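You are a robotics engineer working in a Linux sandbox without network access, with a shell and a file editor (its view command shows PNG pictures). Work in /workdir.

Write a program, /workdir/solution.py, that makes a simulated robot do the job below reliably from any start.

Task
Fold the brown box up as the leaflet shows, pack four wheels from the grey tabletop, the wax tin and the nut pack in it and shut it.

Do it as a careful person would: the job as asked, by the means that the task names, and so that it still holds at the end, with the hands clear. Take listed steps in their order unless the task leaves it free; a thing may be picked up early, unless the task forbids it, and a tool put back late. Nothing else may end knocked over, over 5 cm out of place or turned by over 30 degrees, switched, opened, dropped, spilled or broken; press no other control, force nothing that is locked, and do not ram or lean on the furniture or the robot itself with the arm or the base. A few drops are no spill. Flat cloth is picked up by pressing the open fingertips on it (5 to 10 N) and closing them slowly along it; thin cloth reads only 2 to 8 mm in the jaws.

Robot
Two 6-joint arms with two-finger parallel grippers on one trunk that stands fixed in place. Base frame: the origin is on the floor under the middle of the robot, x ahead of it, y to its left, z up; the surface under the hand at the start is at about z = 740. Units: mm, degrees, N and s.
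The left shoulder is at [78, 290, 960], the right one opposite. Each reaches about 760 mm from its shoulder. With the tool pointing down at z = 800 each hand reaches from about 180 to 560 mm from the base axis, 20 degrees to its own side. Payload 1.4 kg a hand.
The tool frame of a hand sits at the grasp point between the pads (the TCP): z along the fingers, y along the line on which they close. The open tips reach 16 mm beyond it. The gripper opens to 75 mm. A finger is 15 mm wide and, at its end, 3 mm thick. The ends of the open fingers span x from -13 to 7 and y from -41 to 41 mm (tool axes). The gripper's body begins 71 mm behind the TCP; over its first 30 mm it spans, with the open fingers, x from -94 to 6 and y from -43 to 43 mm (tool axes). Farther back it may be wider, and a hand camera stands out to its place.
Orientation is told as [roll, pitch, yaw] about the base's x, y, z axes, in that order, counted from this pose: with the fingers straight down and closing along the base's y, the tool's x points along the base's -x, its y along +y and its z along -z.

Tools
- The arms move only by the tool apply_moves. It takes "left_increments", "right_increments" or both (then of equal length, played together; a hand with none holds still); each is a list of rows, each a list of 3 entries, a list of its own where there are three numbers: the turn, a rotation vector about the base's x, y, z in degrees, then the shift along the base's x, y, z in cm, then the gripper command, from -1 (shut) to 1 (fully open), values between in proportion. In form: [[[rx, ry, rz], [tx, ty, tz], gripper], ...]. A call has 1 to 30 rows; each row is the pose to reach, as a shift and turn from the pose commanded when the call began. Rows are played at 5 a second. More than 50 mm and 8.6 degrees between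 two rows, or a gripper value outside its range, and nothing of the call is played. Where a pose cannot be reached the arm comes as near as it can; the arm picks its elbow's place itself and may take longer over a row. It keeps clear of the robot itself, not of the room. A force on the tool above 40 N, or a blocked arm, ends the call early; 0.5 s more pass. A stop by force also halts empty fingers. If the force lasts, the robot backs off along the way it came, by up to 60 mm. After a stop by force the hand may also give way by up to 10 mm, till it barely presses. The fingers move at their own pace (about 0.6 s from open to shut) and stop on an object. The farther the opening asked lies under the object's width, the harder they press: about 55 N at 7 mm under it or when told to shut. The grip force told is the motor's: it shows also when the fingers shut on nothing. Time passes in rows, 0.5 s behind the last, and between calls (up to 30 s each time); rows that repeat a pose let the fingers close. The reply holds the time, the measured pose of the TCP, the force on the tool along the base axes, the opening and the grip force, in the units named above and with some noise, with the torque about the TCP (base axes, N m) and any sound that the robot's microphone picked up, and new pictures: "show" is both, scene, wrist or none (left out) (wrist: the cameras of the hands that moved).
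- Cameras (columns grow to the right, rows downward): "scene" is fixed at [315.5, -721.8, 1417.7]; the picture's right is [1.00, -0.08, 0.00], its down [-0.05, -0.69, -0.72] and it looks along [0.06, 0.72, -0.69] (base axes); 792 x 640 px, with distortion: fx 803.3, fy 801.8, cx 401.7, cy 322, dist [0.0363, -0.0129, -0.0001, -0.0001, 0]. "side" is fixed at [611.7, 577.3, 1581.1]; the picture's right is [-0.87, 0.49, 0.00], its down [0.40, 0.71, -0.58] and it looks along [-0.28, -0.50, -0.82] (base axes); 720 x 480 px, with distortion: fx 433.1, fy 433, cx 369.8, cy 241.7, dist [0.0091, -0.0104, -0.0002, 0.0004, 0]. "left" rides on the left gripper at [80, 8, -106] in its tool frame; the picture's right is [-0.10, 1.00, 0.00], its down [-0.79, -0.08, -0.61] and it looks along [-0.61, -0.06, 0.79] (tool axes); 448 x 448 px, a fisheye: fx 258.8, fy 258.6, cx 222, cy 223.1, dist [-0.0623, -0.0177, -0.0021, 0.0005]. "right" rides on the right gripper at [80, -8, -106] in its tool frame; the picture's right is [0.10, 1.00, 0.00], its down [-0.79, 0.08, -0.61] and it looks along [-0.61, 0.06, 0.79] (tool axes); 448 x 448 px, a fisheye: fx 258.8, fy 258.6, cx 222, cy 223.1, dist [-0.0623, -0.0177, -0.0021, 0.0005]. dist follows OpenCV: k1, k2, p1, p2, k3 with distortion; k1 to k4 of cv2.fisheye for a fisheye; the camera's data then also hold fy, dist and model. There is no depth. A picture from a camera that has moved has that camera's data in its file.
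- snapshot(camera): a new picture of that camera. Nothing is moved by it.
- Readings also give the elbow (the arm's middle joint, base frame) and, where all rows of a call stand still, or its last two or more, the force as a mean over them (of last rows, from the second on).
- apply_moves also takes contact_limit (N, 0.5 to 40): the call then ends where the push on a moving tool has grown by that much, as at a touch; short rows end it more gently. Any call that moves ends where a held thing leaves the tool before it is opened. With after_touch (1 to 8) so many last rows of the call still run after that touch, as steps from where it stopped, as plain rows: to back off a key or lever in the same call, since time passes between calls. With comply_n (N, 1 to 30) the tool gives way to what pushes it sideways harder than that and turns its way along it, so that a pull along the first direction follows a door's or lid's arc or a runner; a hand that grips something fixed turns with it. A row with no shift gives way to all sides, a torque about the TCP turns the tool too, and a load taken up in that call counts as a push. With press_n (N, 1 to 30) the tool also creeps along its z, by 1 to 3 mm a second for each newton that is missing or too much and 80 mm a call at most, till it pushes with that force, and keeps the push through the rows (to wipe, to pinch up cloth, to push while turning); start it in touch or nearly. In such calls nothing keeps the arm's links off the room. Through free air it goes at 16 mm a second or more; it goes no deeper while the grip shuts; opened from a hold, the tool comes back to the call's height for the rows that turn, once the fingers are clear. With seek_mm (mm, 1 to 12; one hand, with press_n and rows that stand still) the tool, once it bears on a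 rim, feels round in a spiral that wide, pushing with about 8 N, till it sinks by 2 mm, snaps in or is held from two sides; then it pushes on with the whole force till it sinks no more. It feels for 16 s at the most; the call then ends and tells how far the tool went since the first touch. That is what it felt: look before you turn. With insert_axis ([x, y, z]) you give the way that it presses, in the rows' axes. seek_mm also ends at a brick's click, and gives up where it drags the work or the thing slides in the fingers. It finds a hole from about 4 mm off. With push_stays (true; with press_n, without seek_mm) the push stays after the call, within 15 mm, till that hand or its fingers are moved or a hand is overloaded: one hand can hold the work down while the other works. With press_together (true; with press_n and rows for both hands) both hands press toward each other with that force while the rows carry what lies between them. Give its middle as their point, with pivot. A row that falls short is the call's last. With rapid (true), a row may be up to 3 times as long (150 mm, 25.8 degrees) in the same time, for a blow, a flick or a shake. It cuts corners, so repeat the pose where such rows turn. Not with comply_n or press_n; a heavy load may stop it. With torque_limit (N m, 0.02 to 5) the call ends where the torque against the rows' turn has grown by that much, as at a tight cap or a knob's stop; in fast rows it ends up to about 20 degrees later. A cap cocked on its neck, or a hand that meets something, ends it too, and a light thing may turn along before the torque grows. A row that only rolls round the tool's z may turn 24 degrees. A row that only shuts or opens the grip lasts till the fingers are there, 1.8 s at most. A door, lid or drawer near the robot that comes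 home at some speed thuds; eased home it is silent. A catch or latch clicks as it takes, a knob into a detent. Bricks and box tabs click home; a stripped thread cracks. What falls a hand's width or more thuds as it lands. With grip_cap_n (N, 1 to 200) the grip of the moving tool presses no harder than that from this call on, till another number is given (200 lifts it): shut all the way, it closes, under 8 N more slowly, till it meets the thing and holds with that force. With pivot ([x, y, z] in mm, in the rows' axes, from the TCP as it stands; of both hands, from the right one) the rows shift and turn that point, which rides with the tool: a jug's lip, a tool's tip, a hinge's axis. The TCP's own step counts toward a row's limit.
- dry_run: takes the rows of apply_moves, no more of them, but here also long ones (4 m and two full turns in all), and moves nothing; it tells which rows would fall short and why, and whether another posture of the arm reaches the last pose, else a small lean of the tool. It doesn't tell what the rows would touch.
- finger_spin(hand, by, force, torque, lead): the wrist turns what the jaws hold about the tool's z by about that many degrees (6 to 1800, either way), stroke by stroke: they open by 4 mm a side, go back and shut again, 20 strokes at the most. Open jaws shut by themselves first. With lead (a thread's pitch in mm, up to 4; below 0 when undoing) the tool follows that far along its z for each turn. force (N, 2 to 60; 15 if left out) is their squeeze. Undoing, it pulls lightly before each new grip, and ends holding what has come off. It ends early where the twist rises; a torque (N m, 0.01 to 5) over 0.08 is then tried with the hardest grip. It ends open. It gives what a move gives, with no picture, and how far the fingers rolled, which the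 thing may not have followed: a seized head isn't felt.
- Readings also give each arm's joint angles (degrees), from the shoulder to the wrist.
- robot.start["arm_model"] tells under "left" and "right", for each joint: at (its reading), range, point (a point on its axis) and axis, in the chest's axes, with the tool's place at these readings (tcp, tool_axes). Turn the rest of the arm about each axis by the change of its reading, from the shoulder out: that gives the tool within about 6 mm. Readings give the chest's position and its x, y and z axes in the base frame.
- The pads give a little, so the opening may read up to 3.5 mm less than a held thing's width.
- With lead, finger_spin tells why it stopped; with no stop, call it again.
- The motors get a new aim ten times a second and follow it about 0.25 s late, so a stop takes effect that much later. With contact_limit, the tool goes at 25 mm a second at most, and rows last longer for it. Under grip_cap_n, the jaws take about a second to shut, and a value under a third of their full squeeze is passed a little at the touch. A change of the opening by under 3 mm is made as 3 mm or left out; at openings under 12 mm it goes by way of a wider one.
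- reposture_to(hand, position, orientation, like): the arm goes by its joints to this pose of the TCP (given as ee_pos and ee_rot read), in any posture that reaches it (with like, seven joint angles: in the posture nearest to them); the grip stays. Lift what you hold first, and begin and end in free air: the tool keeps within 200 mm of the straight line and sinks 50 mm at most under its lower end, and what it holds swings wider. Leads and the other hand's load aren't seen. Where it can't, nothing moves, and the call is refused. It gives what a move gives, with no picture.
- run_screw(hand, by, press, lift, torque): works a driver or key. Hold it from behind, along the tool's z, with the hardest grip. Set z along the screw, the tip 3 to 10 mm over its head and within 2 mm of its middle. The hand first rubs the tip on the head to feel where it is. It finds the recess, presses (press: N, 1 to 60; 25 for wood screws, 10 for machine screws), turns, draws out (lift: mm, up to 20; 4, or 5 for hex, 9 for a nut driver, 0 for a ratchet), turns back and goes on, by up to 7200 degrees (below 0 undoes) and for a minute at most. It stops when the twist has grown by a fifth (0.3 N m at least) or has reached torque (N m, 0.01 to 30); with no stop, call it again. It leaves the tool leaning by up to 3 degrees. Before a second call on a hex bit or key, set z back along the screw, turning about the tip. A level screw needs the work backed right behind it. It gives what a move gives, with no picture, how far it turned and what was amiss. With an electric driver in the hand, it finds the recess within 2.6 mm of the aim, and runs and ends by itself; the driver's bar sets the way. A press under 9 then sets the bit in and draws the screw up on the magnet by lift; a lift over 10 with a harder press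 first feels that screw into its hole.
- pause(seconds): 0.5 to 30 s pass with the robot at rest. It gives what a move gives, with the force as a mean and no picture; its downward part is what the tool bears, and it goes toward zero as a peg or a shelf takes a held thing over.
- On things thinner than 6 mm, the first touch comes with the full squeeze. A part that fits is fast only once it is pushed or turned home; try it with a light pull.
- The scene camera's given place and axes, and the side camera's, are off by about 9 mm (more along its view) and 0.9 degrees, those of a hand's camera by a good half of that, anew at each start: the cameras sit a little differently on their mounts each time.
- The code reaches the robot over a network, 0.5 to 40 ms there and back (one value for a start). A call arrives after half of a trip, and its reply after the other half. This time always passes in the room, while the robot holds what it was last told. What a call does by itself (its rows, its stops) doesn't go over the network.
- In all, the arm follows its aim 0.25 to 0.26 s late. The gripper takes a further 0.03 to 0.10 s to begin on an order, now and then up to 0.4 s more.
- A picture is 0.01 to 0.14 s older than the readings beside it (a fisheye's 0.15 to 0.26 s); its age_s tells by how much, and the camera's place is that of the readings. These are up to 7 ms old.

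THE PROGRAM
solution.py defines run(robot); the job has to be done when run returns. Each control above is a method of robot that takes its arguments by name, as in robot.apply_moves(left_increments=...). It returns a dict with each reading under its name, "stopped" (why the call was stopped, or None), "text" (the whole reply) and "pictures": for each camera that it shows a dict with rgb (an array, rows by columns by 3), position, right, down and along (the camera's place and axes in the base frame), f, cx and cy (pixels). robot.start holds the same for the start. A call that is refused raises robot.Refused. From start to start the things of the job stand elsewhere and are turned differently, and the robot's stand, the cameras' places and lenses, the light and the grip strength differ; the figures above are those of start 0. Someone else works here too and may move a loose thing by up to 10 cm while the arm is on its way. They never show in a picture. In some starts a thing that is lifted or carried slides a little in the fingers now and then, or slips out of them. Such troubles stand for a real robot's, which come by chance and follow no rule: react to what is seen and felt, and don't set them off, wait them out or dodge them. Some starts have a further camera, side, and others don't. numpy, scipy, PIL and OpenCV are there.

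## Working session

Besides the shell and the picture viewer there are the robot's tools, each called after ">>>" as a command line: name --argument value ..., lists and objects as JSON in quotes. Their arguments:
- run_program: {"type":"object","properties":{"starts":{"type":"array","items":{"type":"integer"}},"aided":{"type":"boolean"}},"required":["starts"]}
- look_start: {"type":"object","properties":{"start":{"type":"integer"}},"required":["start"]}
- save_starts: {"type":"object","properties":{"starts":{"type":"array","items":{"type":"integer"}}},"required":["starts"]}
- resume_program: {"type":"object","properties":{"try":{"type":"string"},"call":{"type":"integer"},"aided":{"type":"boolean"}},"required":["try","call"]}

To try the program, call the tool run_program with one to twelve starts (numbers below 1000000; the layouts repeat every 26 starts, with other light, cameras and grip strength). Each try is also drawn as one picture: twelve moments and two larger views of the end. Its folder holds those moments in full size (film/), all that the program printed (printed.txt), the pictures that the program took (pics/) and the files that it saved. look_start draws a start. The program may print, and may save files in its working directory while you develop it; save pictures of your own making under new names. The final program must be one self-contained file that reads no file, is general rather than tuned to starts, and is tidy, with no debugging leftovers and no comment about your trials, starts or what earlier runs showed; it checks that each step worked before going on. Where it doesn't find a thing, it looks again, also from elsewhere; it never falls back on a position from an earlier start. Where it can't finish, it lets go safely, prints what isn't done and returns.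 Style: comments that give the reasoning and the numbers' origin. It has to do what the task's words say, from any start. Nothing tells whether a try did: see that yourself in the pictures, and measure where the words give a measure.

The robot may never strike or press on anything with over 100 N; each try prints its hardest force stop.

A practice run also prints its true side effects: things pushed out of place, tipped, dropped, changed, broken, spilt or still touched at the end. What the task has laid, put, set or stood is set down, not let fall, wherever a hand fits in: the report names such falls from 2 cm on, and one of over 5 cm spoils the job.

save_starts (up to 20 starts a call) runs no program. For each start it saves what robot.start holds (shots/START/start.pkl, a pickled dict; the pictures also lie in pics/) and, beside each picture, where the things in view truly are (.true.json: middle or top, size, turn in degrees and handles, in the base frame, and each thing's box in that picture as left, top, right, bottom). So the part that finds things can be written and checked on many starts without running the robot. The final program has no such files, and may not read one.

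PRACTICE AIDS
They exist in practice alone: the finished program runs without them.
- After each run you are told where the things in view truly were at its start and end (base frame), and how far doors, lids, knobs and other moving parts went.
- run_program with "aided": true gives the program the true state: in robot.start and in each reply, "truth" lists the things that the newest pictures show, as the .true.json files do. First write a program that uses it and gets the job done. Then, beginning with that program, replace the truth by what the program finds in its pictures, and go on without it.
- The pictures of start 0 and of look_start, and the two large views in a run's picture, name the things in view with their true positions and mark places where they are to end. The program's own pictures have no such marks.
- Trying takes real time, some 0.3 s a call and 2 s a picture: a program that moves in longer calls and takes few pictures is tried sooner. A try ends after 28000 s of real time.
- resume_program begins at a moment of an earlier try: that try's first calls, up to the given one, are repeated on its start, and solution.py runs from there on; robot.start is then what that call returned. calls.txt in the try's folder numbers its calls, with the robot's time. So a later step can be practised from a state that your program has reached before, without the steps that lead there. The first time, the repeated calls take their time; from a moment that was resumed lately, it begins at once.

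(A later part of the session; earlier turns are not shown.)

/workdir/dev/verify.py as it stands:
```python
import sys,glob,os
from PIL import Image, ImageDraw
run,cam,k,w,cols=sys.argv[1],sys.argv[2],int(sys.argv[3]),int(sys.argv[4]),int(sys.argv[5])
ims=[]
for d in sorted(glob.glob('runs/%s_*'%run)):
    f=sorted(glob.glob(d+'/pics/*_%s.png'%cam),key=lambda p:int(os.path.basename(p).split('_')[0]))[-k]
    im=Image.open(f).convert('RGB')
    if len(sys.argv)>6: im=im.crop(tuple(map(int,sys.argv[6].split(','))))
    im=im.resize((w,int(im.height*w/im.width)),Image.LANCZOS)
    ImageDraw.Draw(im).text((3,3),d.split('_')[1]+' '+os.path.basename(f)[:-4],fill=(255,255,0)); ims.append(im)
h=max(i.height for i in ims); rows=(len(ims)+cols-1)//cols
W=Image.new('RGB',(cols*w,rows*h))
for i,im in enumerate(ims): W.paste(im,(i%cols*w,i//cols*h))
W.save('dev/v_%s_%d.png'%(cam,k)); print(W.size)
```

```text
truly, at the start (base frame, mm): brown box middle [305.0, -173.0, 741.0], turned -94.0 degrees; wheel middle [253.0, 172.0, 754.0], turned -43.0 degrees; brown box inside top [307.0, -173.0, 743.0], turned -94.0 degrees; wheel middle [440.0, 60.0, 754.0], turned -57.0 degrees; wheel middle [398.0, 194.0, 754.0], turned -60.0 degrees; wheel middle [306.0, 40.0, 754.0], turned -100.0 degrees; wax tin middle [379.0, -391.0, 753.0], turned -101.0 degrees; nut pack middle [487.0, -401.0, 751.0], turned -73.0 degrees; brown box left side middle [315.0, -37.0, 741.0], turned to 0.0 degrees (shut 90.0, open 0.0); brown box right side middle [295.0, -309.0, 741.0], turned to 0.0 degrees (shut 90.0, open 0.0); brown box left back ear middle [420.0, -45.0, 741.0], turned to 0.0 degrees (shut 90.0, open 0.0); brown box right back ear middle [400.0, -317.0, 741.0], turned to 0.0 degrees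 (shut 90.0, open 0.0); brown box right front ear middle [188.0, -301.0, 741.0], turned to -0.0 degrees (shut 90.0, open 0.0); brown box left front ear middle [208.0, -30.0, 741.0], turned to -0.0 degrees (shut 90.0, open 0.0); brown box front wall middle [199.0, -165.0, 741.0], turned to -0.0 degrees (shut 90.0, open 0.0); brown box back wall middle [411.0, -181.0, 741.0], turned to -0.0 degrees (shut 90.0, open 0.0)
truly, at the end (base frame, mm): brown box middle [429.0, -30.0, 741.0], turned 154.0 degrees; brown box inside top [428.0, -31.0, 743.0], turned 154.0 degrees; brown box right front ear middle [389.0, 77.0, 766.0], turned to 89.6 degrees (shut 90.0, open 0.0); brown box right side middle [329.0, 19.0, 766.0], turned to 89.8 degrees (shut 90.0, open 0.0); brown box right lid wing middle [331.0, 13.0, 769.0], turned to 91.0 degrees (shut 90.0, open 0.0); brown box wall top middle [463.0, 41.0, 791.0], turned to 86.1 degrees (shut 90.0, open 0.0); brown box front wall middle [465.0, 44.0, 766.0], turned to 89.4 degrees (shut 90.0, open 0.0); brown box inner wall middle [462.0, 38.0, 767.0], turned to 93.1 degrees (shut 90.0, open 0.0); brown box lid flap middle [460.0, 34.0, 765.0], turned to 85.7 degrees (shut 90.0, open 0.0); brown box lid middle [426.0, -36.0, 788.0], turned to 94.1 degrees (shut 90.0, open 0.0); brown box right back ear middle [320.0, -62.0, 766.0], turned to 91.7 degrees (shut 90.0, open 0.0); brown box back wall middle [393.0, -104.0, 766.0], turned to 87.8 degrees (shut 90.0, open 0.0); leaflet middle [641.0, 297.0, 873.0], turned -85.0 degrees; brown box left side middle [530.0, -78.0, 766.0], turned to 89.8 degrees (shut 90.0, open 0.0)
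truly, parts that move: brown box left side turns from 90 (shut) to 0 (open) degrees: 0 at the start, 0 to 138.7 on the way, 89.8 at the end; brown box right side turns from 90 (shut) to 0 (open) degrees: 0 at the start, 0 to 141.4 on the way, 89.8 at the end; brown box left back ear turns from 90 (shut) to 0 (open) degrees: 0 at the start, -6.5 to 158.9 on the way, 91.6 at the end; brown box right back ear turns from 90 (shut) to 0 (open) degrees: 0 at the start, -13.5 to 163.6 on the way, 91.7 at the end; brown box right front ear turns from 90 (shut) to 0 (open) degrees: -0 at the start, -11.4 to 157.2 on the way, 89.6 at the end; brown box left front ear turns from 90 (shut) to 0 (open) degrees: -0 at the start, -6.3 to 157.2 on the way, 89.6 at the end; brown box front wall turns from 90 (shut) to 0 (open) degrees: -0 at the start, -0 to 91.3 on the way, 89.4 at the end; brown box back wall turns from 90 (shut) to 0 (open) degrees: -0 at the start, -1.5 to 88.4 on the way, 87.8 at the end
Done: the box is folded, packed and shut.

start 4018: the program ran to its end; ended at 1359 s after 606 calls; force stops 0; side effects: none; picture: runs/078_start4018/film.png
truly, at the start (base frame, mm): brown box middle [385.0, -47.0, 741.0], turned -87.0 degrees; wheel middle [429.0, 190.0, 754.0], turned -25.0 degrees; brown box inside top [387.0, -47.0, 743.0], turned -87.0 degrees; wheel middle [419.0, 325.0, 754.0], turned -67.0 degrees; wheel middle [323.0, 283.0, 754.0], turned -86.0 degrees; wheel middle [254.0, 176.0, 754.0], turned -104.0 degrees; wax tin middle [265.0, -263.0, 753.0], turned -103.0 degrees; nut pack middle [306.0, -368.0, 751.0], turned -23.0 degrees; brown box front wall middle [279.0, -53.0, 741.0], turned to -0.0 degrees (shut 90.0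, open 0.0); brown box wall top middle [251.0, -55.0, 741.0], turned to -0.0 degrees (shut 90.0, open 0.0); brown box right front ear middle [285.0, -189.0, 741.0], turned to -0.0 degrees (shut 90.0, open 0.0); brown box inner wall middle [224.0, -56.0, 741.0], turned to -0.0 degrees (shut 90.0, open 0.0); brown box right side middle [393.0, -183.0, 741.0], turned to 0.0 degrees (shut 90.0, open 0.0); brown box back wall middle [491.0, -41.0, 741.0], turned to -0.0 degrees (shut 90.0, open 0.0); brown box right back ear middle [498.0, -177.0, 741.0], turned to 0.0 degrees (shut 90.0, open 0.0); brown box left front ear middle [270.0, 82.0, 741.0], turned to -0.0 degrees (shut 90.0, open 0.0)
truly, at the end (base frame, mm): brown box middle [412.0, -19.0, 741.0], turned 155.0 degrees; brown box inside top [411.0, -21.0, 743.0], turned 155.0 degrees; brown box right front ear middle [370.0, 86.0, 766.0], turned to 89.6 degrees (shut 90.0, open 0.0); brown box right side middle [311.0, 27.0, 766.0], turned to 89.7 degrees (shut 90.0, open 0.0); brown box right lid wing middle [313.0, 21.0, 768.0], turned to 91.1 degrees (shut 90.0, open 0.0); brown box wall top middle [445.0, 52.0, 791.0], turned to 82.9 degrees (shut 90.0, open 0.0); brown box front wall middle [446.0, 55.0, 766.0], turned to 89.5 degrees (shut 90.0, open 0.0); brown box inner wall middle [443.0, 49.0, 767.0], turned to 96.2 degrees (shut 90.0, open 0.0); brown box lid flap middle [441.0, 44.0, 764.0], turned to 85.2 degrees (shut 90.0, open 0.0); brown box lid middle [409.0, -26.0, 787.0], turned to 94.5 degrees (shut 90.0, open 0.0); brown box back wall middle [378.0, -94.0, 766.0], turned to 87.7 degrees (shut 90.0, open 0.0); brown box left lid wing middle [508.0, -68.0, 768.0], turned to 89.4 degrees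 (shut 90.0, open 0.0); brown box left side middle [514.0, -66.0, 766.0], turned to 89.7 degrees (shut 90.0, open 0.0)
truly, parts that move: brown box front wall turns from 90 (shut) to 0 (open) degrees: -0 at the start, -0 to 91.3 on the way, 89.5 at the end; brown box wall top turns from 90 (shut) to 0 (open) degrees: -0 at the start, -0 to 91.2 on the way, 82.9 at the end; brown box right front ear turns from 90 (shut) to 0 (open) degrees: -0 at the start, -9.8 to 156.7 on the way, 89.6 at the end; brown box inner wall turns from 90 (shut) to 0 (open) degrees: -0 at the start, -0 to 111.1 on the way, 96.2 at the end; brown box right side turns from 90 (shut) to 0 (open) degrees: 0 at the start, 0 to 140.7 on the way, 89.7 at the end; brown box back wall turns from 90 (shut) to 0 (open) degrees: -0 at the start, -1.6 to 87.8 on the way, 87.7 at the end; brown box right back ear turns from 90 (shut) to 0 (open) degrees: 0 at the start, -11.7 to 161.9 on the way, 93.7 at the end; brown box left front ear turns from 90 (shut) to 0 (open) degrees: -0 at the start, -5.3 to 156.3 on the way, 89.6 at the end
Done: the box is folded, packed and shut.

start 4020: the program ran to its end; ended at 1373 s after 615 calls; force stops 0; side effects: none; picture: runs/078_start4020/film.png
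truly, at the start (base frame, mm): brown box middle [301.0, -27.0, 741.0], turned -107.0 degrees; wheel middle [356.0, 201.0, 754.0], turned -101.0 degrees; brown box inside top [303.0, -27.0, 743.0], turned -107.0 degrees; wheel middle [463.0, 333.0, 754.0], turned -37.0 degrees; wheel middle [458.0, 186.0, 754.0], turned -50.0 degrees; wheel middle [347.0, 301.0, 754.0], turned -54.0 degrees; wax tin middle [410.0, -340.0, 753.0], turned -79.0 degrees; nut pack middle [493.0, -322.0, 751.0], turned -51.0 degrees; brown box back wall middle [403.0, -57.0, 741.0], turned to -0.0 degrees (shut 90.0, open 0.0); brown box right side middle [262.0, -157.0, 741.0], turned to 0.0 degrees (shut 90.0, open 0.0); brown box right back ear middle [364.0, -187.0, 741.0], turned to 0.0 degrees (shut 90.0, open 0.0); brown box front wall middle [199.0, 3.0, 741.0], turned to -0.0 degrees (shut 90.0, open 0.0); brown box right front ear middle [159.0, -127.0, 741.0], turned to -0.0 degrees (shut 90.0, open 0.0); brown box lid middle [500.0, -86.0, 741.0], turned to 0.0 degrees (shut 90.0, open 0.0); brown box wall top middle [172.0, 11.0, 741.0], turned to -0.0 degrees (shut 90.0, open 0.0); brown box right lid wing middle [467.0, -207.0, 741.0], turned to 0.0 degrees (shut 90.0, open 0.0)
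truly, at the end (base frame, mm): brown box middle [433.0, -26.0, 741.0], turned 155.0 degrees; brown box inside top [432.0, -28.0, 743.0], turned 155.0 degrees; brown box right side middle [332.0, 21.0, 766.0], turned to 89.7 degrees (shut 90.0, open 0.0); brown box right lid wing middle [334.0, 15.0, 768.0], turned to 88.8 degrees (shut 90.0, open 0.0); brown box wall top middle [467.0, 45.0, 791.0], turned to 82.2 degrees (shut 90.0, open 0.0); brown box front wall middle [468.0, 48.0, 766.0], turned to 89.5 degrees (shut 90.0, open 0.0); brown box inner wall middle [465.0, 41.0, 767.0], turned to 96.9 degrees (shut 90.0, open 0.0); brown box lid flap middle [463.0, 37.0, 764.0], turned to 85.0 degrees (shut 90.0, open 0.0); brown box lid middle [430.0, -33.0, 787.0], turned to 94.7 degrees (shut 90.0, open 0.0); brown box back wall middle [398.0, -101.0, 766.0], turned to 87.6 degrees (shut 90.0, open 0.0); brown box left lid wing middle [528.0, -76.0, 768.0], turned to 89.6 degrees (shut 90.0, open 0.0); brown box left side middle [534.0, -74.0, 766.0], turned to 89.7 degrees (shut 90.0, open 0.0); leaflet middle [695.0, 375.0, 873.0], turned -77.0 degrees
truly, parts that move: brown box back wall turns from 90 (shut) to 0 (open) degrees: -0 at the start, -0.6 to 87.7 on the way, 87.6 at the end; brown box right side turns from 90 (shut) to 0 (open) degrees: 0 at the start, 0 to 140.7 on the way, 89.7 at the end; brown box right back ear turns from 90 (shut) to 0 (open) degrees: 0 at the start, -11.9 to 160.2 on the way, 93 at the end; brown box front wall turns from 90 (shut) to 0 (open) degrees: -0 at the start, -0 to 91.4 on the way, 89.5 at the end; brown box right front ear turns from 90 (shut) to 0 (open) degrees: -0 at the start, -9.7 to 157.8 on the way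, 89.6 at the end; brown box lid turns from 90 (shut) to 0 (open) degrees: 0 at the start, -0.5 to 94.8 on the way, 94.7 at the end; brown box wall top turns from 90 (shut) to 0 (open) degrees: -0 at the start, -0 to 91.1 on the way, 82.2 at the end; brown box right lid wing turns from 90 (shut) to 0 (open) degrees: 0 at the start, 0 to 156.3 on the way, 88.8 at the end
Done: the box is folded, packed and shut.

start 4022: the program ran to its end; ended at 1346 s after 600 calls; force stops 0; side effects: none; picture: runs/078_start4022/film.png
truly, at the start (base frame, mm): brown box middle [318.0, -8.0, 741.0], turned -89.0 degrees; wheel middle [461.0, 366.0, 754.0], turned -66.0 degrees; brown box inside top [320.0, -8.0, 743.0], turned -89.0 degrees; wheel middle [317.0, 309.0, 754.0], turned -54.0 degrees; wheel middle [265.0, 203.0, 754.0], turned -77.0 degrees; wheel middle [468.0, 241.0, 754.0], turned -55.0 degrees; wax tin middle [308.0, -276.0, 753.0], turned 166.0 degrees; nut pack middle [397.0, -317.0, 751.0], turned 1.0 degrees; brown box right front ear middle [214.0, -146.0, 741.0], turned to -0.0 degrees (shut 90.0, open 0.0); brown box right side middle [321.0, -144.0, 741.0], turned to 0.0 degrees (shut 90.0, open 0.0); brown box front wall middle [212.0, -10.0, 741.0], turned to -0.0 degrees (shut 90.0, open 0.0); brown box wall top middle [184.0, -11.0, 741.0], turned to -0.0 degrees (shut 90.0, open 0.0); brown box inner wall middle [156.0, -11.0, 741.0], turned to -0.0 degrees (shut 90.0, open 0.0); brown box right back ear middle [427.0, -141.0, 741.0], turned to 0.0 degrees (shut 90.0, open 0.0); brown box back wall middle [424.0, -5.0, 741.0], turned to -0.0 degrees (shut 90.0, open 0.0); brown box left front ear middle [207.0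, 126.0, 741.0], turned to -0.0 degrees (shut 90.0, open 0.0)
truly, at the end (base frame, mm): brown box middle [417.0, -11.0, 741.0], turned 156.0 degrees; brown box inside top [417.0, -13.0, 743.0], turned 156.0 degrees; brown box right side middle [315.0, 34.0, 766.0], turned to 89.7 degrees (shut 90.0, open 0.0); brown box right lid wing middle [318.0, 28.0, 768.0], turned to 90.8 degrees (shut 90.0, open 0.0); brown box wall top middle [449.0, 60.0, 791.0], turned to 85.8 degrees (shut 90.0, open 0.0); brown box front wall middle [451.0, 63.0, 766.0], turned to 89.4 degrees (shut 90.0, open 0.0); brown box inner wall middle [448.0, 57.0, 767.0], turned to 93.4 degrees (shut 90.0, open 0.0); brown box lid flap middle [446.0, 53.0, 764.0], turned to 84.9 degrees (shut 90.0, open 0.0); brown box lid middle [415.0, -18.0, 787.0], turned to 94.9 degrees (shut 90.0, open 0.0); brown box back wall middle [384.0, -87.0, 766.0], turned to 87.6 degrees (shut 90.0, open 0.0); brown box left side middle [519.0, -57.0, 766.0], turned to 89.7 degrees (shut 90.0, open 0.0)
truly, parts that move: brown box right front ear turns from 90 (shut) to 0 (open) degrees: -0 at the start, -10.9 to 157.6 on the way, 89.6 at the end; brown box right side turns from 90 (shut) to 0 (open) degrees: 0 at the start, 0 to 141.2 on the way, 89.7 at the end; brown box front wall turns from 90 (shut) to 0 (open) degrees: -0 at the start, -0 to 91.4 on the way, 89.4 at the end; brown box wall top turns from 90 (shut) to 0 (open) degrees: -0 at the start, -0 to 96.6 on the way, 85.8 at the end; brown box inner wall turns from 90 (shut) to 0 (open) degrees: -0 at the start, -0 to 110.1 on the way, 93.4 at the end; brown box right back ear turns from 90 (shut) to 0 (open) degrees: 0 at the start, -13.2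 to 158.7 on the way, 91.9 at the end; brown box back wall turns from 90 (shut) to 0 (open) degrees: -0 at the start, -1.6 to 87.6 on the way, 87.6 at the end; brown box left front ear turns from 90 (shut) to 0 (open) degrees: -0 at the start, -6.8 to 155.6 on the way, 89.6 at the end
Done: the box is folded, packed and shut.

start 4024: the program ran to its end; ended at 1350 s after 609 calls; force stops 0; side effects: none; picture: runs/078_start4024/film.png
truly, at the start (base frame, mm): brown box middle [399.0, -22.0, 741.0], turned -107.0 degrees; wheel middle [542.0, 283.0, 754.0], turned -27.0 degrees; brown box inside top [401.0, -23.0, 743.0], turned -107.0 degrees; wheel middle [550.0, 170.0, 754.0], turned -78.0 degrees; wheel middle [374.0, 299.0, 754.0], turned -40.0 degrees; wheel middle [442.0, 192.0, 754.0], turned -123.0 degrees; wax tin middle [620.0, -297.0, 753.0], turned -27.0 degrees; nut pack middle [481.0, -293.0, 751.0], turned 40.0 degrees; brown box right side middle [360.0, -153.0, 741.0], turned to 0.0 degrees (shut 90.0, open 0.0); brown box right front ear middle [257.0, -122.0, 741.0], turned to -0.0 degrees (shut 90.0, open 0.0); brown box front wall middle [297.0, 8.0, 741.0], turned to -0.0 degrees (shut 90.0, open 0.0); brown box wall top middle [271.0, 16.0, 741.0], turned to -0.0 degrees (shut 90.0, open 0.0); brown box inner wall middle [244.0, 24.0, 741.0], turned to -0.0 degrees (shut 90.0, open 0.0); brown box right back ear middle [461.0, -183.0, 741.0], turned to 0.0 degrees (shut 90.0, open 0.0); brown box back wall middle [501.0, -53.0, 741.0], turned to -0.0 degrees (shut 90.0, open 0.0); brown box left side middle [438.0, 108.0, 741.0], turned to 0.0 degrees (shut 90.0, open 0.0)
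truly, at the end (base frame, mm): brown box middle [429.0, -17.0, 741.0], turned 155.0 degrees; brown box inside top [428.0, -18.0, 743.0], turned 155.0 degrees; brown box right side middle [328.0, 30.0, 766.0], turned to 89.7 degrees (shut 90.0, open 0.0); brown box right lid wing middle [330.0, 24.0, 768.0], turned to 91.0 degrees (shut 90.0, open 0.0); brown box wall top middle [462.0, 54.0, 791.0], turned to 84.0 degrees (shut 90.0, open 0.0); brown box front wall middle [464.0, 57.0, 766.0], turned to 89.4 degrees (shut 90.0, open 0.0); brown box inner wall middle [461.0, 51.0, 767.0], turned to 95.1 degrees (shut 90.0, open 0.0); brown box lid flap middle [459.0, 47.0, 764.0], turned to 84.9 degrees (shut 90.0, open 0.0); brown box lid middle [426.0, -23.0, 787.0], turned to 94.8 degrees (shut 90.0, open 0.0); brown box back wall middle [394.0, -92.0, 766.0], turned to 87.6 degrees (shut 90.0, open 0.0); brown box left side middle [530.0, -64.0, 766.0], turned to 89.7 degrees (shut 90.0, open 0.0)
truly, parts that move: brown box right side turns from 90 (shut) to 0 (open) degrees: 0 at the start, 0 to 140.7 on the way, 89.7 at the end; brown box right front ear turns from 90 (shut) to 0 (open) degrees: -0 at the start, -9.9 to 156.4 on the way, 89.6 at the end; brown box front wall turns from 90 (shut) to 0 (open) degrees: -0 at the start, -0 to 91.4 on the way, 89.4 at the end; brown box wall top turns from 90 (shut) to 0 (open) degrees: -0 at the start, -0 to 93.7 on the way, 84 at the end; brown box inner wall turns from 90 (shut) to 0 (open) degrees: -0 at the start, -0 to 112.1 on the way, 95.1 at the end; brown box right back ear turns from 90 (shut) to 0 (open) degrees: 0 at the start, -12.1 to 160.1 on the way, 92.4 at the end; brown box back wall turns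 from 90 (shut) to 0 (open) degrees: -0 at the start, -1.6 to 87.6 on the way, 87.6 at the end; brown box left side turns from 90 (shut) to 0 (open) degrees: 0 at the start, 0 to 138.9 on the way, 89.7 at the end
Done: the box is folded, packed and shut.

start 4026: the program ran to its end; ended at 1396 s after 635 calls; force stops 0; side effects: none; picture: runs/078_start4026/film.png
truly, at the start (base frame, mm): brown box middle [453.0, -149.0, 741.0], turned -103.0 degrees; wheel middle [530.0, 73.0, 754.0], turned -78.0 degrees; brown box inside top [455.0, -150.0, 743.0], turned -103.0 degrees; wheel middle [442.0, 207.0, 754.0], turned -79.0 degrees; wheel middle [530.0, 217.0, 754.0], turned -47.0 degrees; wheel middle [358.0, 82.0, 754.0], turned -89.0 degrees; wax tin middle [348.0, -372.0, 753.0], turned -42.0 degrees; nut pack middle [426.0, -410.0, 751.0], turned 62.0 degrees; brown box right front ear middle [318.0, -258.0, 741.0], turned to -0.0 degrees (shut 90.0, open 0.0); brown box front wall middle [349.0, -125.0, 741.0], turned to -0.0 degrees (shut 90.0, open 0.0); brown box wall top middle [322.0, -119.0, 741.0], turned to -0.0 degrees (shut 90.0, open 0.0); brown box right side middle [422.0, -282.0, 741.0], turned to 0.0 degrees (shut 90.0, open 0.0); brown box inner wall middle [296.0, -113.0, 741.0], turned to -0.0 degrees (shut 90.0, open 0.0); brown box right back ear middle [526.0, -305.0, 741.0], turned to 0.0 degrees (shut 90.0, open 0.0); brown box back wall middle [557.0, -173.0, 741.0], turned to -0.0 degrees (shut 90.0, open 0.0); brown box left front ear middle [379.0, 7.0, 741.0], turned to -0.0 degrees (shut 90.0, open 0.0)
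truly, at the end (base frame, mm): brown box middle [439.0, -25.0, 741.0], turned 155.0 degrees; brown box inside top [439.0, -27.0, 743.0], turned 155.0 degrees; brown box right side middle [338.0, 22.0, 766.0], turned to 89.7 degrees (shut 90.0, open 0.0); brown box right lid wing middle [341.0, 16.0, 768.0], turned to 90.5 degrees (shut 90.0, open 0.0); brown box wall top middle [473.0, 46.0, 791.0], turned to 83.4 degrees (shut 90.0, open 0.0); brown box front wall middle [474.0, 49.0, 766.0], turned to 89.4 degrees (shut 90.0, open 0.0); brown box inner wall middle [471.0, 42.0, 767.0], turned to 95.7 degrees (shut 90.0, open 0.0); brown box lid flap middle [469.0, 38.0, 764.0], turned to 85.0 degrees (shut 90.0, open 0.0); brown box lid middle [436.0, -32.0, 787.0], turned to 94.7 degrees (shut 90.0, open 0.0); brown box back wall middle [404.0, -100.0, 766.0], turned to 87.6 degrees (shut 90.0, open 0.0); brown box left lid wing middle [534.0, -75.0, 768.0], turned to 90.2 degrees (shut 90.0, open 0.0); brown box left side middle [540.0, -73.0, 766.0], turned to 89.7 degrees (shut 90.0, open 0.0); leaflet middle [708.0, 298.0, 873.0], turned -87.0 degrees
truly, parts that move: brown box right front ear turns from 90 (shut) to 0 (open) degrees: -0 at the start, -9.6 to 157.4 on the way, 89.6 at the end; brown box front wall turns from 90 (shut) to 0 (open) degrees: -0 at the start, -0 to 91.4 on the way, 89.4 at the end; brown box wall top turns from 90 (shut) to 0 (open) degrees: -0 at the start, -0 to 90.2 on the way, 83.4 at the end; brown box right side turns from 90 (shut) to 0 (open) degrees: 0 at the start, 0 to 140.6 on the way, 89.7 at the end; brown box inner wall turns from 90 (shut) to 0 (open) degrees: -0 at the start, -0 to 110.9 on the way, 95.7 at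 the end; brown box right back ear turns from 90 (shut) to 0 (open) degrees: 0 at the start, -11.7 to 163.8 on the way, 94.8 at the end; brown box back wall turns from 90 (shut) to 0 (open) degrees: -0 at the start, -0.9 to 87.6 on the way, 87.6 at the end; brown box left front ear turns from 90 (shut) to 0 (open) degrees: -0 at the start, -4.6 to 156 on the way, 89.6 at the end
Done: the box is folded, packed and shut.
```

```bash
cd /workdir; cp solution.py dev/solution_078_final.py; python3 dev/verify.py 078 left 3 400 4; python3 dev/verify.py 078 left 1 300 6; ls dev/v_left_*; for d in runs/078_*; do echo $d; cat $d/printed.txt; done
```

```text
(1600, 1200)
(1800, 600)
dev/v_left_1.png
dev/v_left_2.png
dev/v_left_3.png
runs/078_start4004
Done: the box is folded, packed and shut.
runs/078_start4006
Done: the box is folded, packed and shut.
runs/078_start4008
Done: the box is folded, packed and shut.
runs/078_start4010
Done: the box is folded, packed and shut.
runs/078_start4012
trying again, since the wax tin is not between the jaws
Done: the box is folded, packed and shut.
runs/078_start4014
Done: the box is folded, packed and shut.
runs/078_start4016
Done: the box is folded, packed and shut.
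runs/078_start4018
Done: the box is folded, packed and shut.
runs/078_start4020
Done: the box is folded, packed and shut.
runs/078_start4022
Done: the box is folded, packed and shut.
runs/078_start4024
Done: the box is folded, packed and shut.
runs/078_start4026
Done: the box is folded, packed and shut.
```

View /workdir/dev/v_left_3.png

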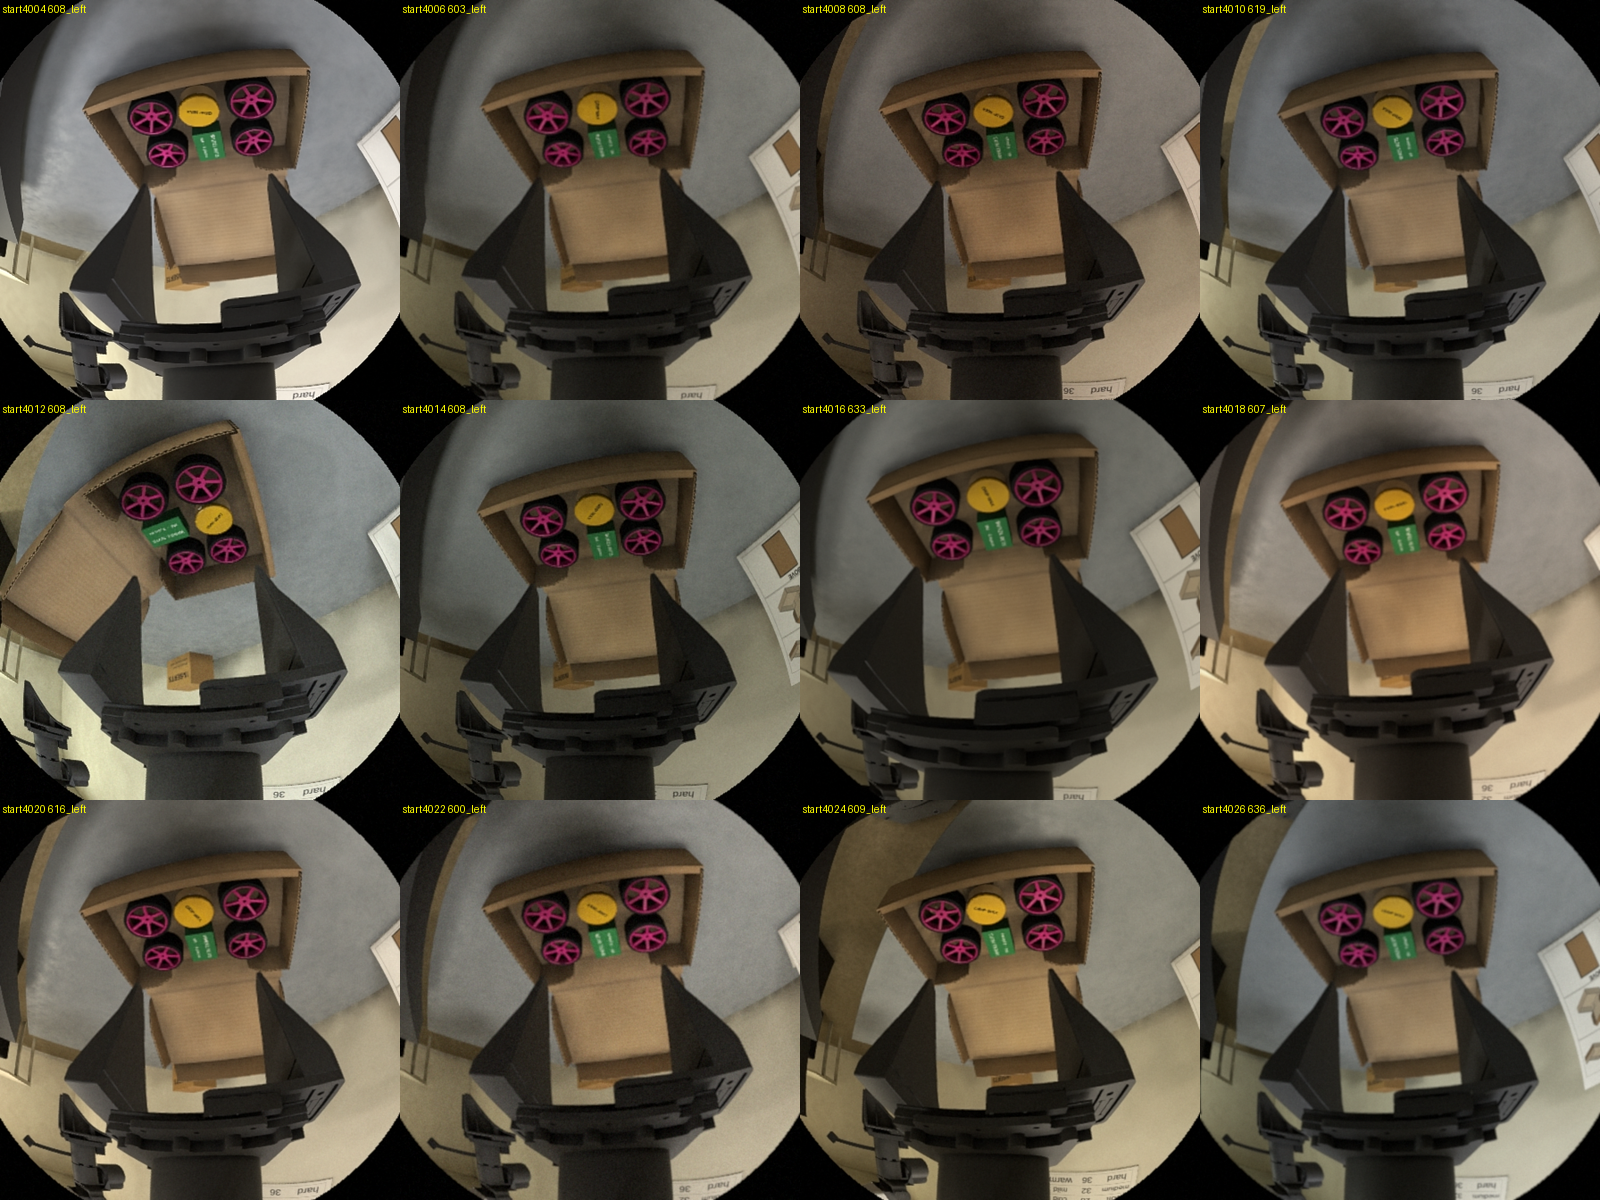

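View /workdir/dev/v_left_1.png

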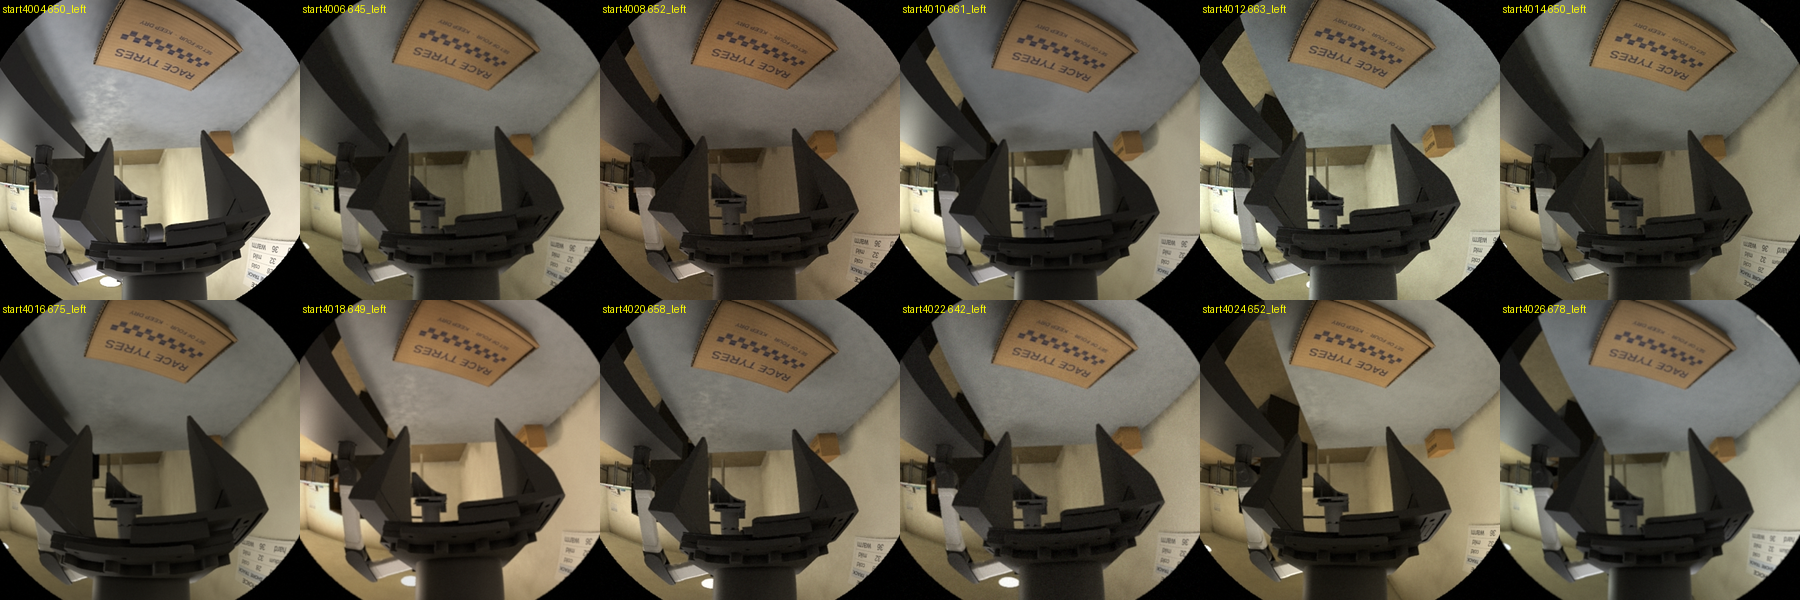

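>>> run_program --starts '[5019,5021,5023,5025,5027,5029,5031,5033,5035,5037,5039,5041]' --aided false

```text
start 5019: the program ran to its end; ended at 1332 s after 594 calls; force stops 0; side effects: none; picture: runs/079_start5019/film.png
truly, at the start (base frame, mm): brown box middle [322.0, -38.0, 741.0], turned -81.0 degrees; wheel middle [465.0, 195.0, 754.0], turned -56.0 degrees; brown box inside top [324.0, -38.0, 743.0], turned -81.0 degrees; wheel middle [386.0, 333.0, 754.0], turned -80.0 degrees; wheel middle [477.0, 322.0, 754.0], turned -33.0 degrees; wheel middle [313.0, 191.0, 754.0], turned -80.0 degrees; wax tin middle [403.0, -371.0, 753.0], turned -153.0 degrees; nut pack middle [600.0, -276.0, 751.0], turned -4.0 degrees; brown box front wall middle [217.0, -55.0, 741.0], turned to -0.0 degrees (shut 90.0, open 0.0); brown box wall top middle [190.0, -59.0, 741.0], turned to -0.0 degrees (shut 90.0, open 0.0); brown box inner wall middle [163.0, -63.0, 741.0], turned to -0.0 degrees (shut 90.0, open 0.0); brown box right front ear middle [237.0, -189.0, 741.0], turned to -0.0 degrees (shut 90.0, open 0.0); brown box right side middle [343.0, -173.0, 741.0], turned to 0.0 degrees (shut 90.0, open 0.0); brown box back wall middle [427.0, -22.0, 741.0], turned to -0.0 degrees (shut 90.0, open 0.0); brown box left front ear middle [195.0, 80.0, 741.0], turned to -0.0 degrees (shut 90.0, open 0.0); brown box left side middle [302.0, 96.0, 741.0], turned to 0.0 degrees (shut 90.0, open 0.0)
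truly, at the end (base frame, mm): brown box middle [422.0, -17.0, 741.0], turned 156.0 degrees; brown box inside top [421.0, -18.0, 743.0], turned 156.0 degrees; brown box right side middle [320.0, 29.0, 766.0], turned to 89.7 degrees (shut 90.0, open 0.0); brown box right lid wing middle [323.0, 23.0, 769.0], turned to 91.0 degrees (shut 90.0, open 0.0); brown box wall top middle [454.0, 55.0, 791.0], turned to 84.6 degrees (shut 90.0, open 0.0); brown box front wall middle [455.0, 58.0, 766.0], turned to 89.4 degrees (shut 90.0, open 0.0); brown box inner wall middle [453.0, 52.0, 767.0], turned to 94.6 degrees (shut 90.0, open 0.0); brown box lid flap middle [451.0, 47.0, 765.0], turned to 85.3 degrees (shut 90.0, open 0.0); brown box lid middle [419.0, -23.0, 788.0], turned to 94.5 degrees (shut 90.0, open 0.0); brown box back wall middle [388.0, -92.0, 766.0], turned to 87.6 degrees (shut 90.0, open 0.0); brown box left back ear middle [466.0, -122.0, 766.0], turned to 89.9 degrees (shut 90.0, open 0.0); brown box left lid wing middle [518.0, -65.0, 769.0], turned to 89.8 degrees (shut 90.0, open 0.0); brown box left side middle [524.0, -62.0, 766.0], turned to 89.7 degrees (shut 90.0, open 0.0); leaflet middle [685.0, 344.0, 873.0], turned -80.0 degrees
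truly, parts that move: brown box front wall turns from 90 (shut) to 0 (open) degrees: -0 at the start, -0 to 91.4 on the way, 89.4 at the end; brown box wall top turns from 90 (shut) to 0 (open) degrees: -0 at the start, -0 to 90.9 on the way, 84.6 at the end; brown box inner wall turns from 90 (shut) to 0 (open) degrees: -0 at the start, -0 to 111.6 on the way, 94.6 at the end; brown box right front ear turns from 90 (shut) to 0 (open) degrees: -0 at the start, -9.8 to 157.5 on the way, 89.6 at the end; brown box right side turns from 90 (shut) to 0 (open) degrees: 0 at the start, 0 to 140.7 on the way, 89.7 at the end; brown box back wall turns from 90 (shut) to 0 (open) degrees: -0 at the start, -1.3 to 87.8 on the way, 87.6 at the end; brown box left front ear turns from 90 (shut) to 0 (open) degrees: -0 at the start, -6.8 to 157.1 on the way, 89.6 at the end; brown box left side turns from 90 (shut) to 0 (open) degrees: 0 at the start, 0 to 139.1 on the way, 89.7 at the end
Done: the box is folded, packed and shut.

start 5021: the program ran to its end; ended at 1537 s after 703 calls; force stops 0; side effects: none; picture: runs/079_start5021/film.png
truly, at the start (base frame, mm): brown box middle [352.0, -44.0, 741.0], turned -104.0 degrees; wheel middle [429.0, 179.0, 754.0], turned -75.0 degrees; brown box inside top [354.0, -44.0, 743.0], turned -104.0 degrees; wheel middle [318.0, 186.0, 754.0], turned -103.0 degrees; wheel middle [257.0, 307.0, 754.0], turned -54.0 degrees; wheel middle [392.0, 328.0, 754.0], turned -75.0 degrees; wax tin middle [230.0, -290.0, 753.0], turned -179.0 degrees; nut pack middle [401.0, -328.0, 751.0], turned 100.0 degrees; brown box right side middle [320.0, -176.0, 741.0], turned to 0.0 degrees (shut 90.0, open 0.0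); brown box right back ear middle [423.0, -201.0, 741.0], turned to 0.0 degrees (shut 90.0, open 0.0); brown box back wall middle [456.0, -69.0, 741.0], turned to -0.0 degrees (shut 90.0, open 0.0); brown box right front ear middle [216.0, -151.0, 741.0], turned to -0.0 degrees (shut 90.0, open 0.0); brown box left front ear middle [280.0, 114.0, 741.0], turned to -0.0 degrees (shut 90.0, open 0.0); brown box right lid wing middle [527.0, -216.0, 741.0], turned to 0.0 degrees (shut 90.0, open 0.0); brown box front wall middle [249.0, -19.0, 741.0], turned to -0.0 degrees (shut 90.0, open 0.0); brown box left side middle [384.0, 88.0, 741.0], turned to 0.0 degrees (shut 90.0, open 0.0)
truly, at the end (base frame, mm): brown box middle [455.0, 5.0, 741.0], turned 173.0 degrees; wheel middle [394.0, -11.0, 757.0], turned -157.0 degrees; brown box inside top [455.0, 4.0, 743.0], turned 173.0 degrees; wheel middle [404.0, 46.0, 757.0], turned -160.0 degrees; wheel middle [511.0, -22.0, 757.0], turned -176.0 degrees; wheel middle [518.0, 35.0, 757.0], turned 142.0 degrees; wax tin middle [460.0, 28.0, 756.0], turned 170.0 degrees; nut pack middle [455.0, -33.0, 754.0], turned 85.0 degrees; brown box wall top middle [465.0, 83.0, 791.0], turned to 89.3 degrees (shut 90.0, open 0.0); brown box right side middle [345.0, 19.0, 766.0], turned to 91.3 degrees (shut 90.0, open 0.0); brown box front wall middle [466.0, 87.0, 766.0], turned to 89.4 degrees (shut 90.0, open 0.0); brown box right lid wing middle [341.0, -51.0, 851.0], turned to 91.7 degrees (shut 90.0, open 0.0); brown box inner wall middle [465.0, 80.0, 767.0], turned to 89.8 degrees (shut 90.0, open 0.0); brown box lid flap middle [448.0, -54.0, 945.0], turned to 2.9 degrees (shut 90.0, open 0.0); brown box right back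 ear middle [363.0, -62.0, 765.0], turned to 90.3 degrees (shut 90.0, open 0.0); brown box lid middle [444.0, -83.0, 853.0], turned to 55.5 degrees (shut 90.0, open 0.0)
truly, parts that move: brown box right side turns from 90 (shut) to 0 (open) degrees: 0 at the start, 0 to 141.2 on the way, 91.3 at the end; brown box right back ear turns from 90 (shut) to 0 (open) degrees: 0 at the start, -13.1 to 162.9 on the way, 90.3 at the end; brown box back wall turns from 90 (shut) to 0 (open) degrees: -0 at the start, -1.6 to 90.7 on the way, 51.6 at the end; brown box right front ear turns from 90 (shut) to 0 (open) degrees: -0 at the start, -10.8 to 157.8 on the way, 89.6 at the end; brown box left front ear turns from 90 (shut) to 0 (open) degrees: -0 at the start, -6.9 to 156.7 on the way, 89.6 at the end; brown box right lid wing turns from 90 (shut) to 0 (open) degrees: 0 at the start, 0 to 155.5 on the way, 91.7 at the end; brown box front wall turns from 90 (shut) to 0 (open) degrees: -0 at the start, -0.1 to 91.4 on the way, 89.4 at the end; brown box left side turns from 90 (shut) to 0 (open) degrees: 0 at the start, 0 to 139.3 on the way, 91.3 at the end
Could not shut the lid: it did not work in 4 tries.
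Not done: shut the lid.

start 5023: the program ran to its end; ended at 1356 s after 605 calls; force stops 0; side effects: none; picture: runs/079_start5023/film.png
truly, at the start (base frame, mm): brown box middle [439.0, 23.0, 741.0], turned -98.0 degrees; wheel middle [470.0, 291.0, 754.0], turned -54.0 degrees; brown box inside top [440.0, 23.0, 743.0], turned -98.0 degrees; wheel middle [518.0, 416.0, 754.0], turned -27.0 degrees; wheel middle [345.0, 385.0, 754.0], turned -78.0 degrees; wheel middle [353.0, 274.0, 754.0], turned -63.0 degrees; wax tin middle [409.0, -253.0, 753.0], turned 144.0 degrees; nut pack middle [629.0, -227.0, 751.0], turned -140.0 degrees; brown box right front ear middle [314.0, -97.0, 741.0], turned to -0.0 degrees (shut 90.0, open 0.0); brown box right side middle [420.0, -112.0, 741.0], turned to 0.0 degrees (shut 90.0, open 0.0); brown box right back ear middle [525.0, -126.0, 741.0], turned to 0.0 degrees (shut 90.0, open 0.0)
truly, at the end (base frame, mm): brown box middle [424.0, -36.0, 741.0], turned 153.0 degrees; brown box inside top [423.0, -38.0, 743.0], turned 153.0 degrees; brown box right side middle [324.0, 14.0, 766.0], turned to 89.9 degrees (shut 90.0, open 0.0); brown box right lid wing middle [327.0, 9.0, 770.0], turned to 90.6 degrees (shut 90.0, open 0.0); brown box wall top middle [459.0, 34.0, 791.0], turned to 88.4 degrees (shut 90.0, open 0.0); brown box front wall middle [461.0, 37.0, 766.0], turned to 89.4 degrees (shut 90.0, open 0.0); brown box inner wall middle [458.0, 31.0, 767.0], turned to 90.7 degrees (shut 90.0, open 0.0); brown box lid flap middle [456.0, 27.0, 767.0], turned to 86.6 degrees (shut 90.0, open 0.0); brown box lid middle [421.0, -42.0, 789.0], turned to 93.2 degrees (shut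 90.0, open 0.0); brown box back wall middle [387.0, -110.0, 766.0], turned to 87.9 degrees (shut 90.0, open 0.0); brown box left lid wing middle [518.0, -88.0, 770.0], turned to 89.6 degrees (shut 90.0, open 0.0); brown box left side middle [524.0, -87.0, 766.0], turned to 89.8 degrees (shut 90.0, open 0.0)
truly, parts that move: brown box right front ear turns from 90 (shut) to 0 (open) degrees: -0 at the start, -10.6 to 158.4 on the way, 89.6 at the end; brown box right side turns from 90 (shut) to 0 (open) degrees: 0 at the start, 0 to 141.1 on the way, 89.9 at the end; brown box right back ear turns from 90 (shut) to 0 (open) degrees: 0 at the start, -12.9 to 166.4 on the way, 96.7 at the end; brown box left front ear turns from 90 (shut) to 0 (open) degrees: -0 at the start, -6.2 to 157.9 on the way, 89.6 at the end; brown box wall top turns from 90 (shut) to 0 (open) degrees: -0 at the start, -0 to 94.7 on the way, 88.4 at the end; brown box front wall turns from 90 (shut) to 0 (open) degrees: -0 at the start, -0 to 91.4 on the way, 89.4 at the end; brown box inner wall turns from 90 (shut) to 0 (open) degrees: -0 at the start, -0 to 101.5 on the way, 90.7 at the end; brown box left side turns from 90 (shut) to 0 (open) degrees: 0 at the start, 0 to 138.7 on the way, 89.8 at the end
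Done: the box is folded, packed and shut.

start 5025: the program ran to its end; ended at 1357 s after 598 calls; force stops 0; side effects: none; picture: runs/079_start5025/film.png
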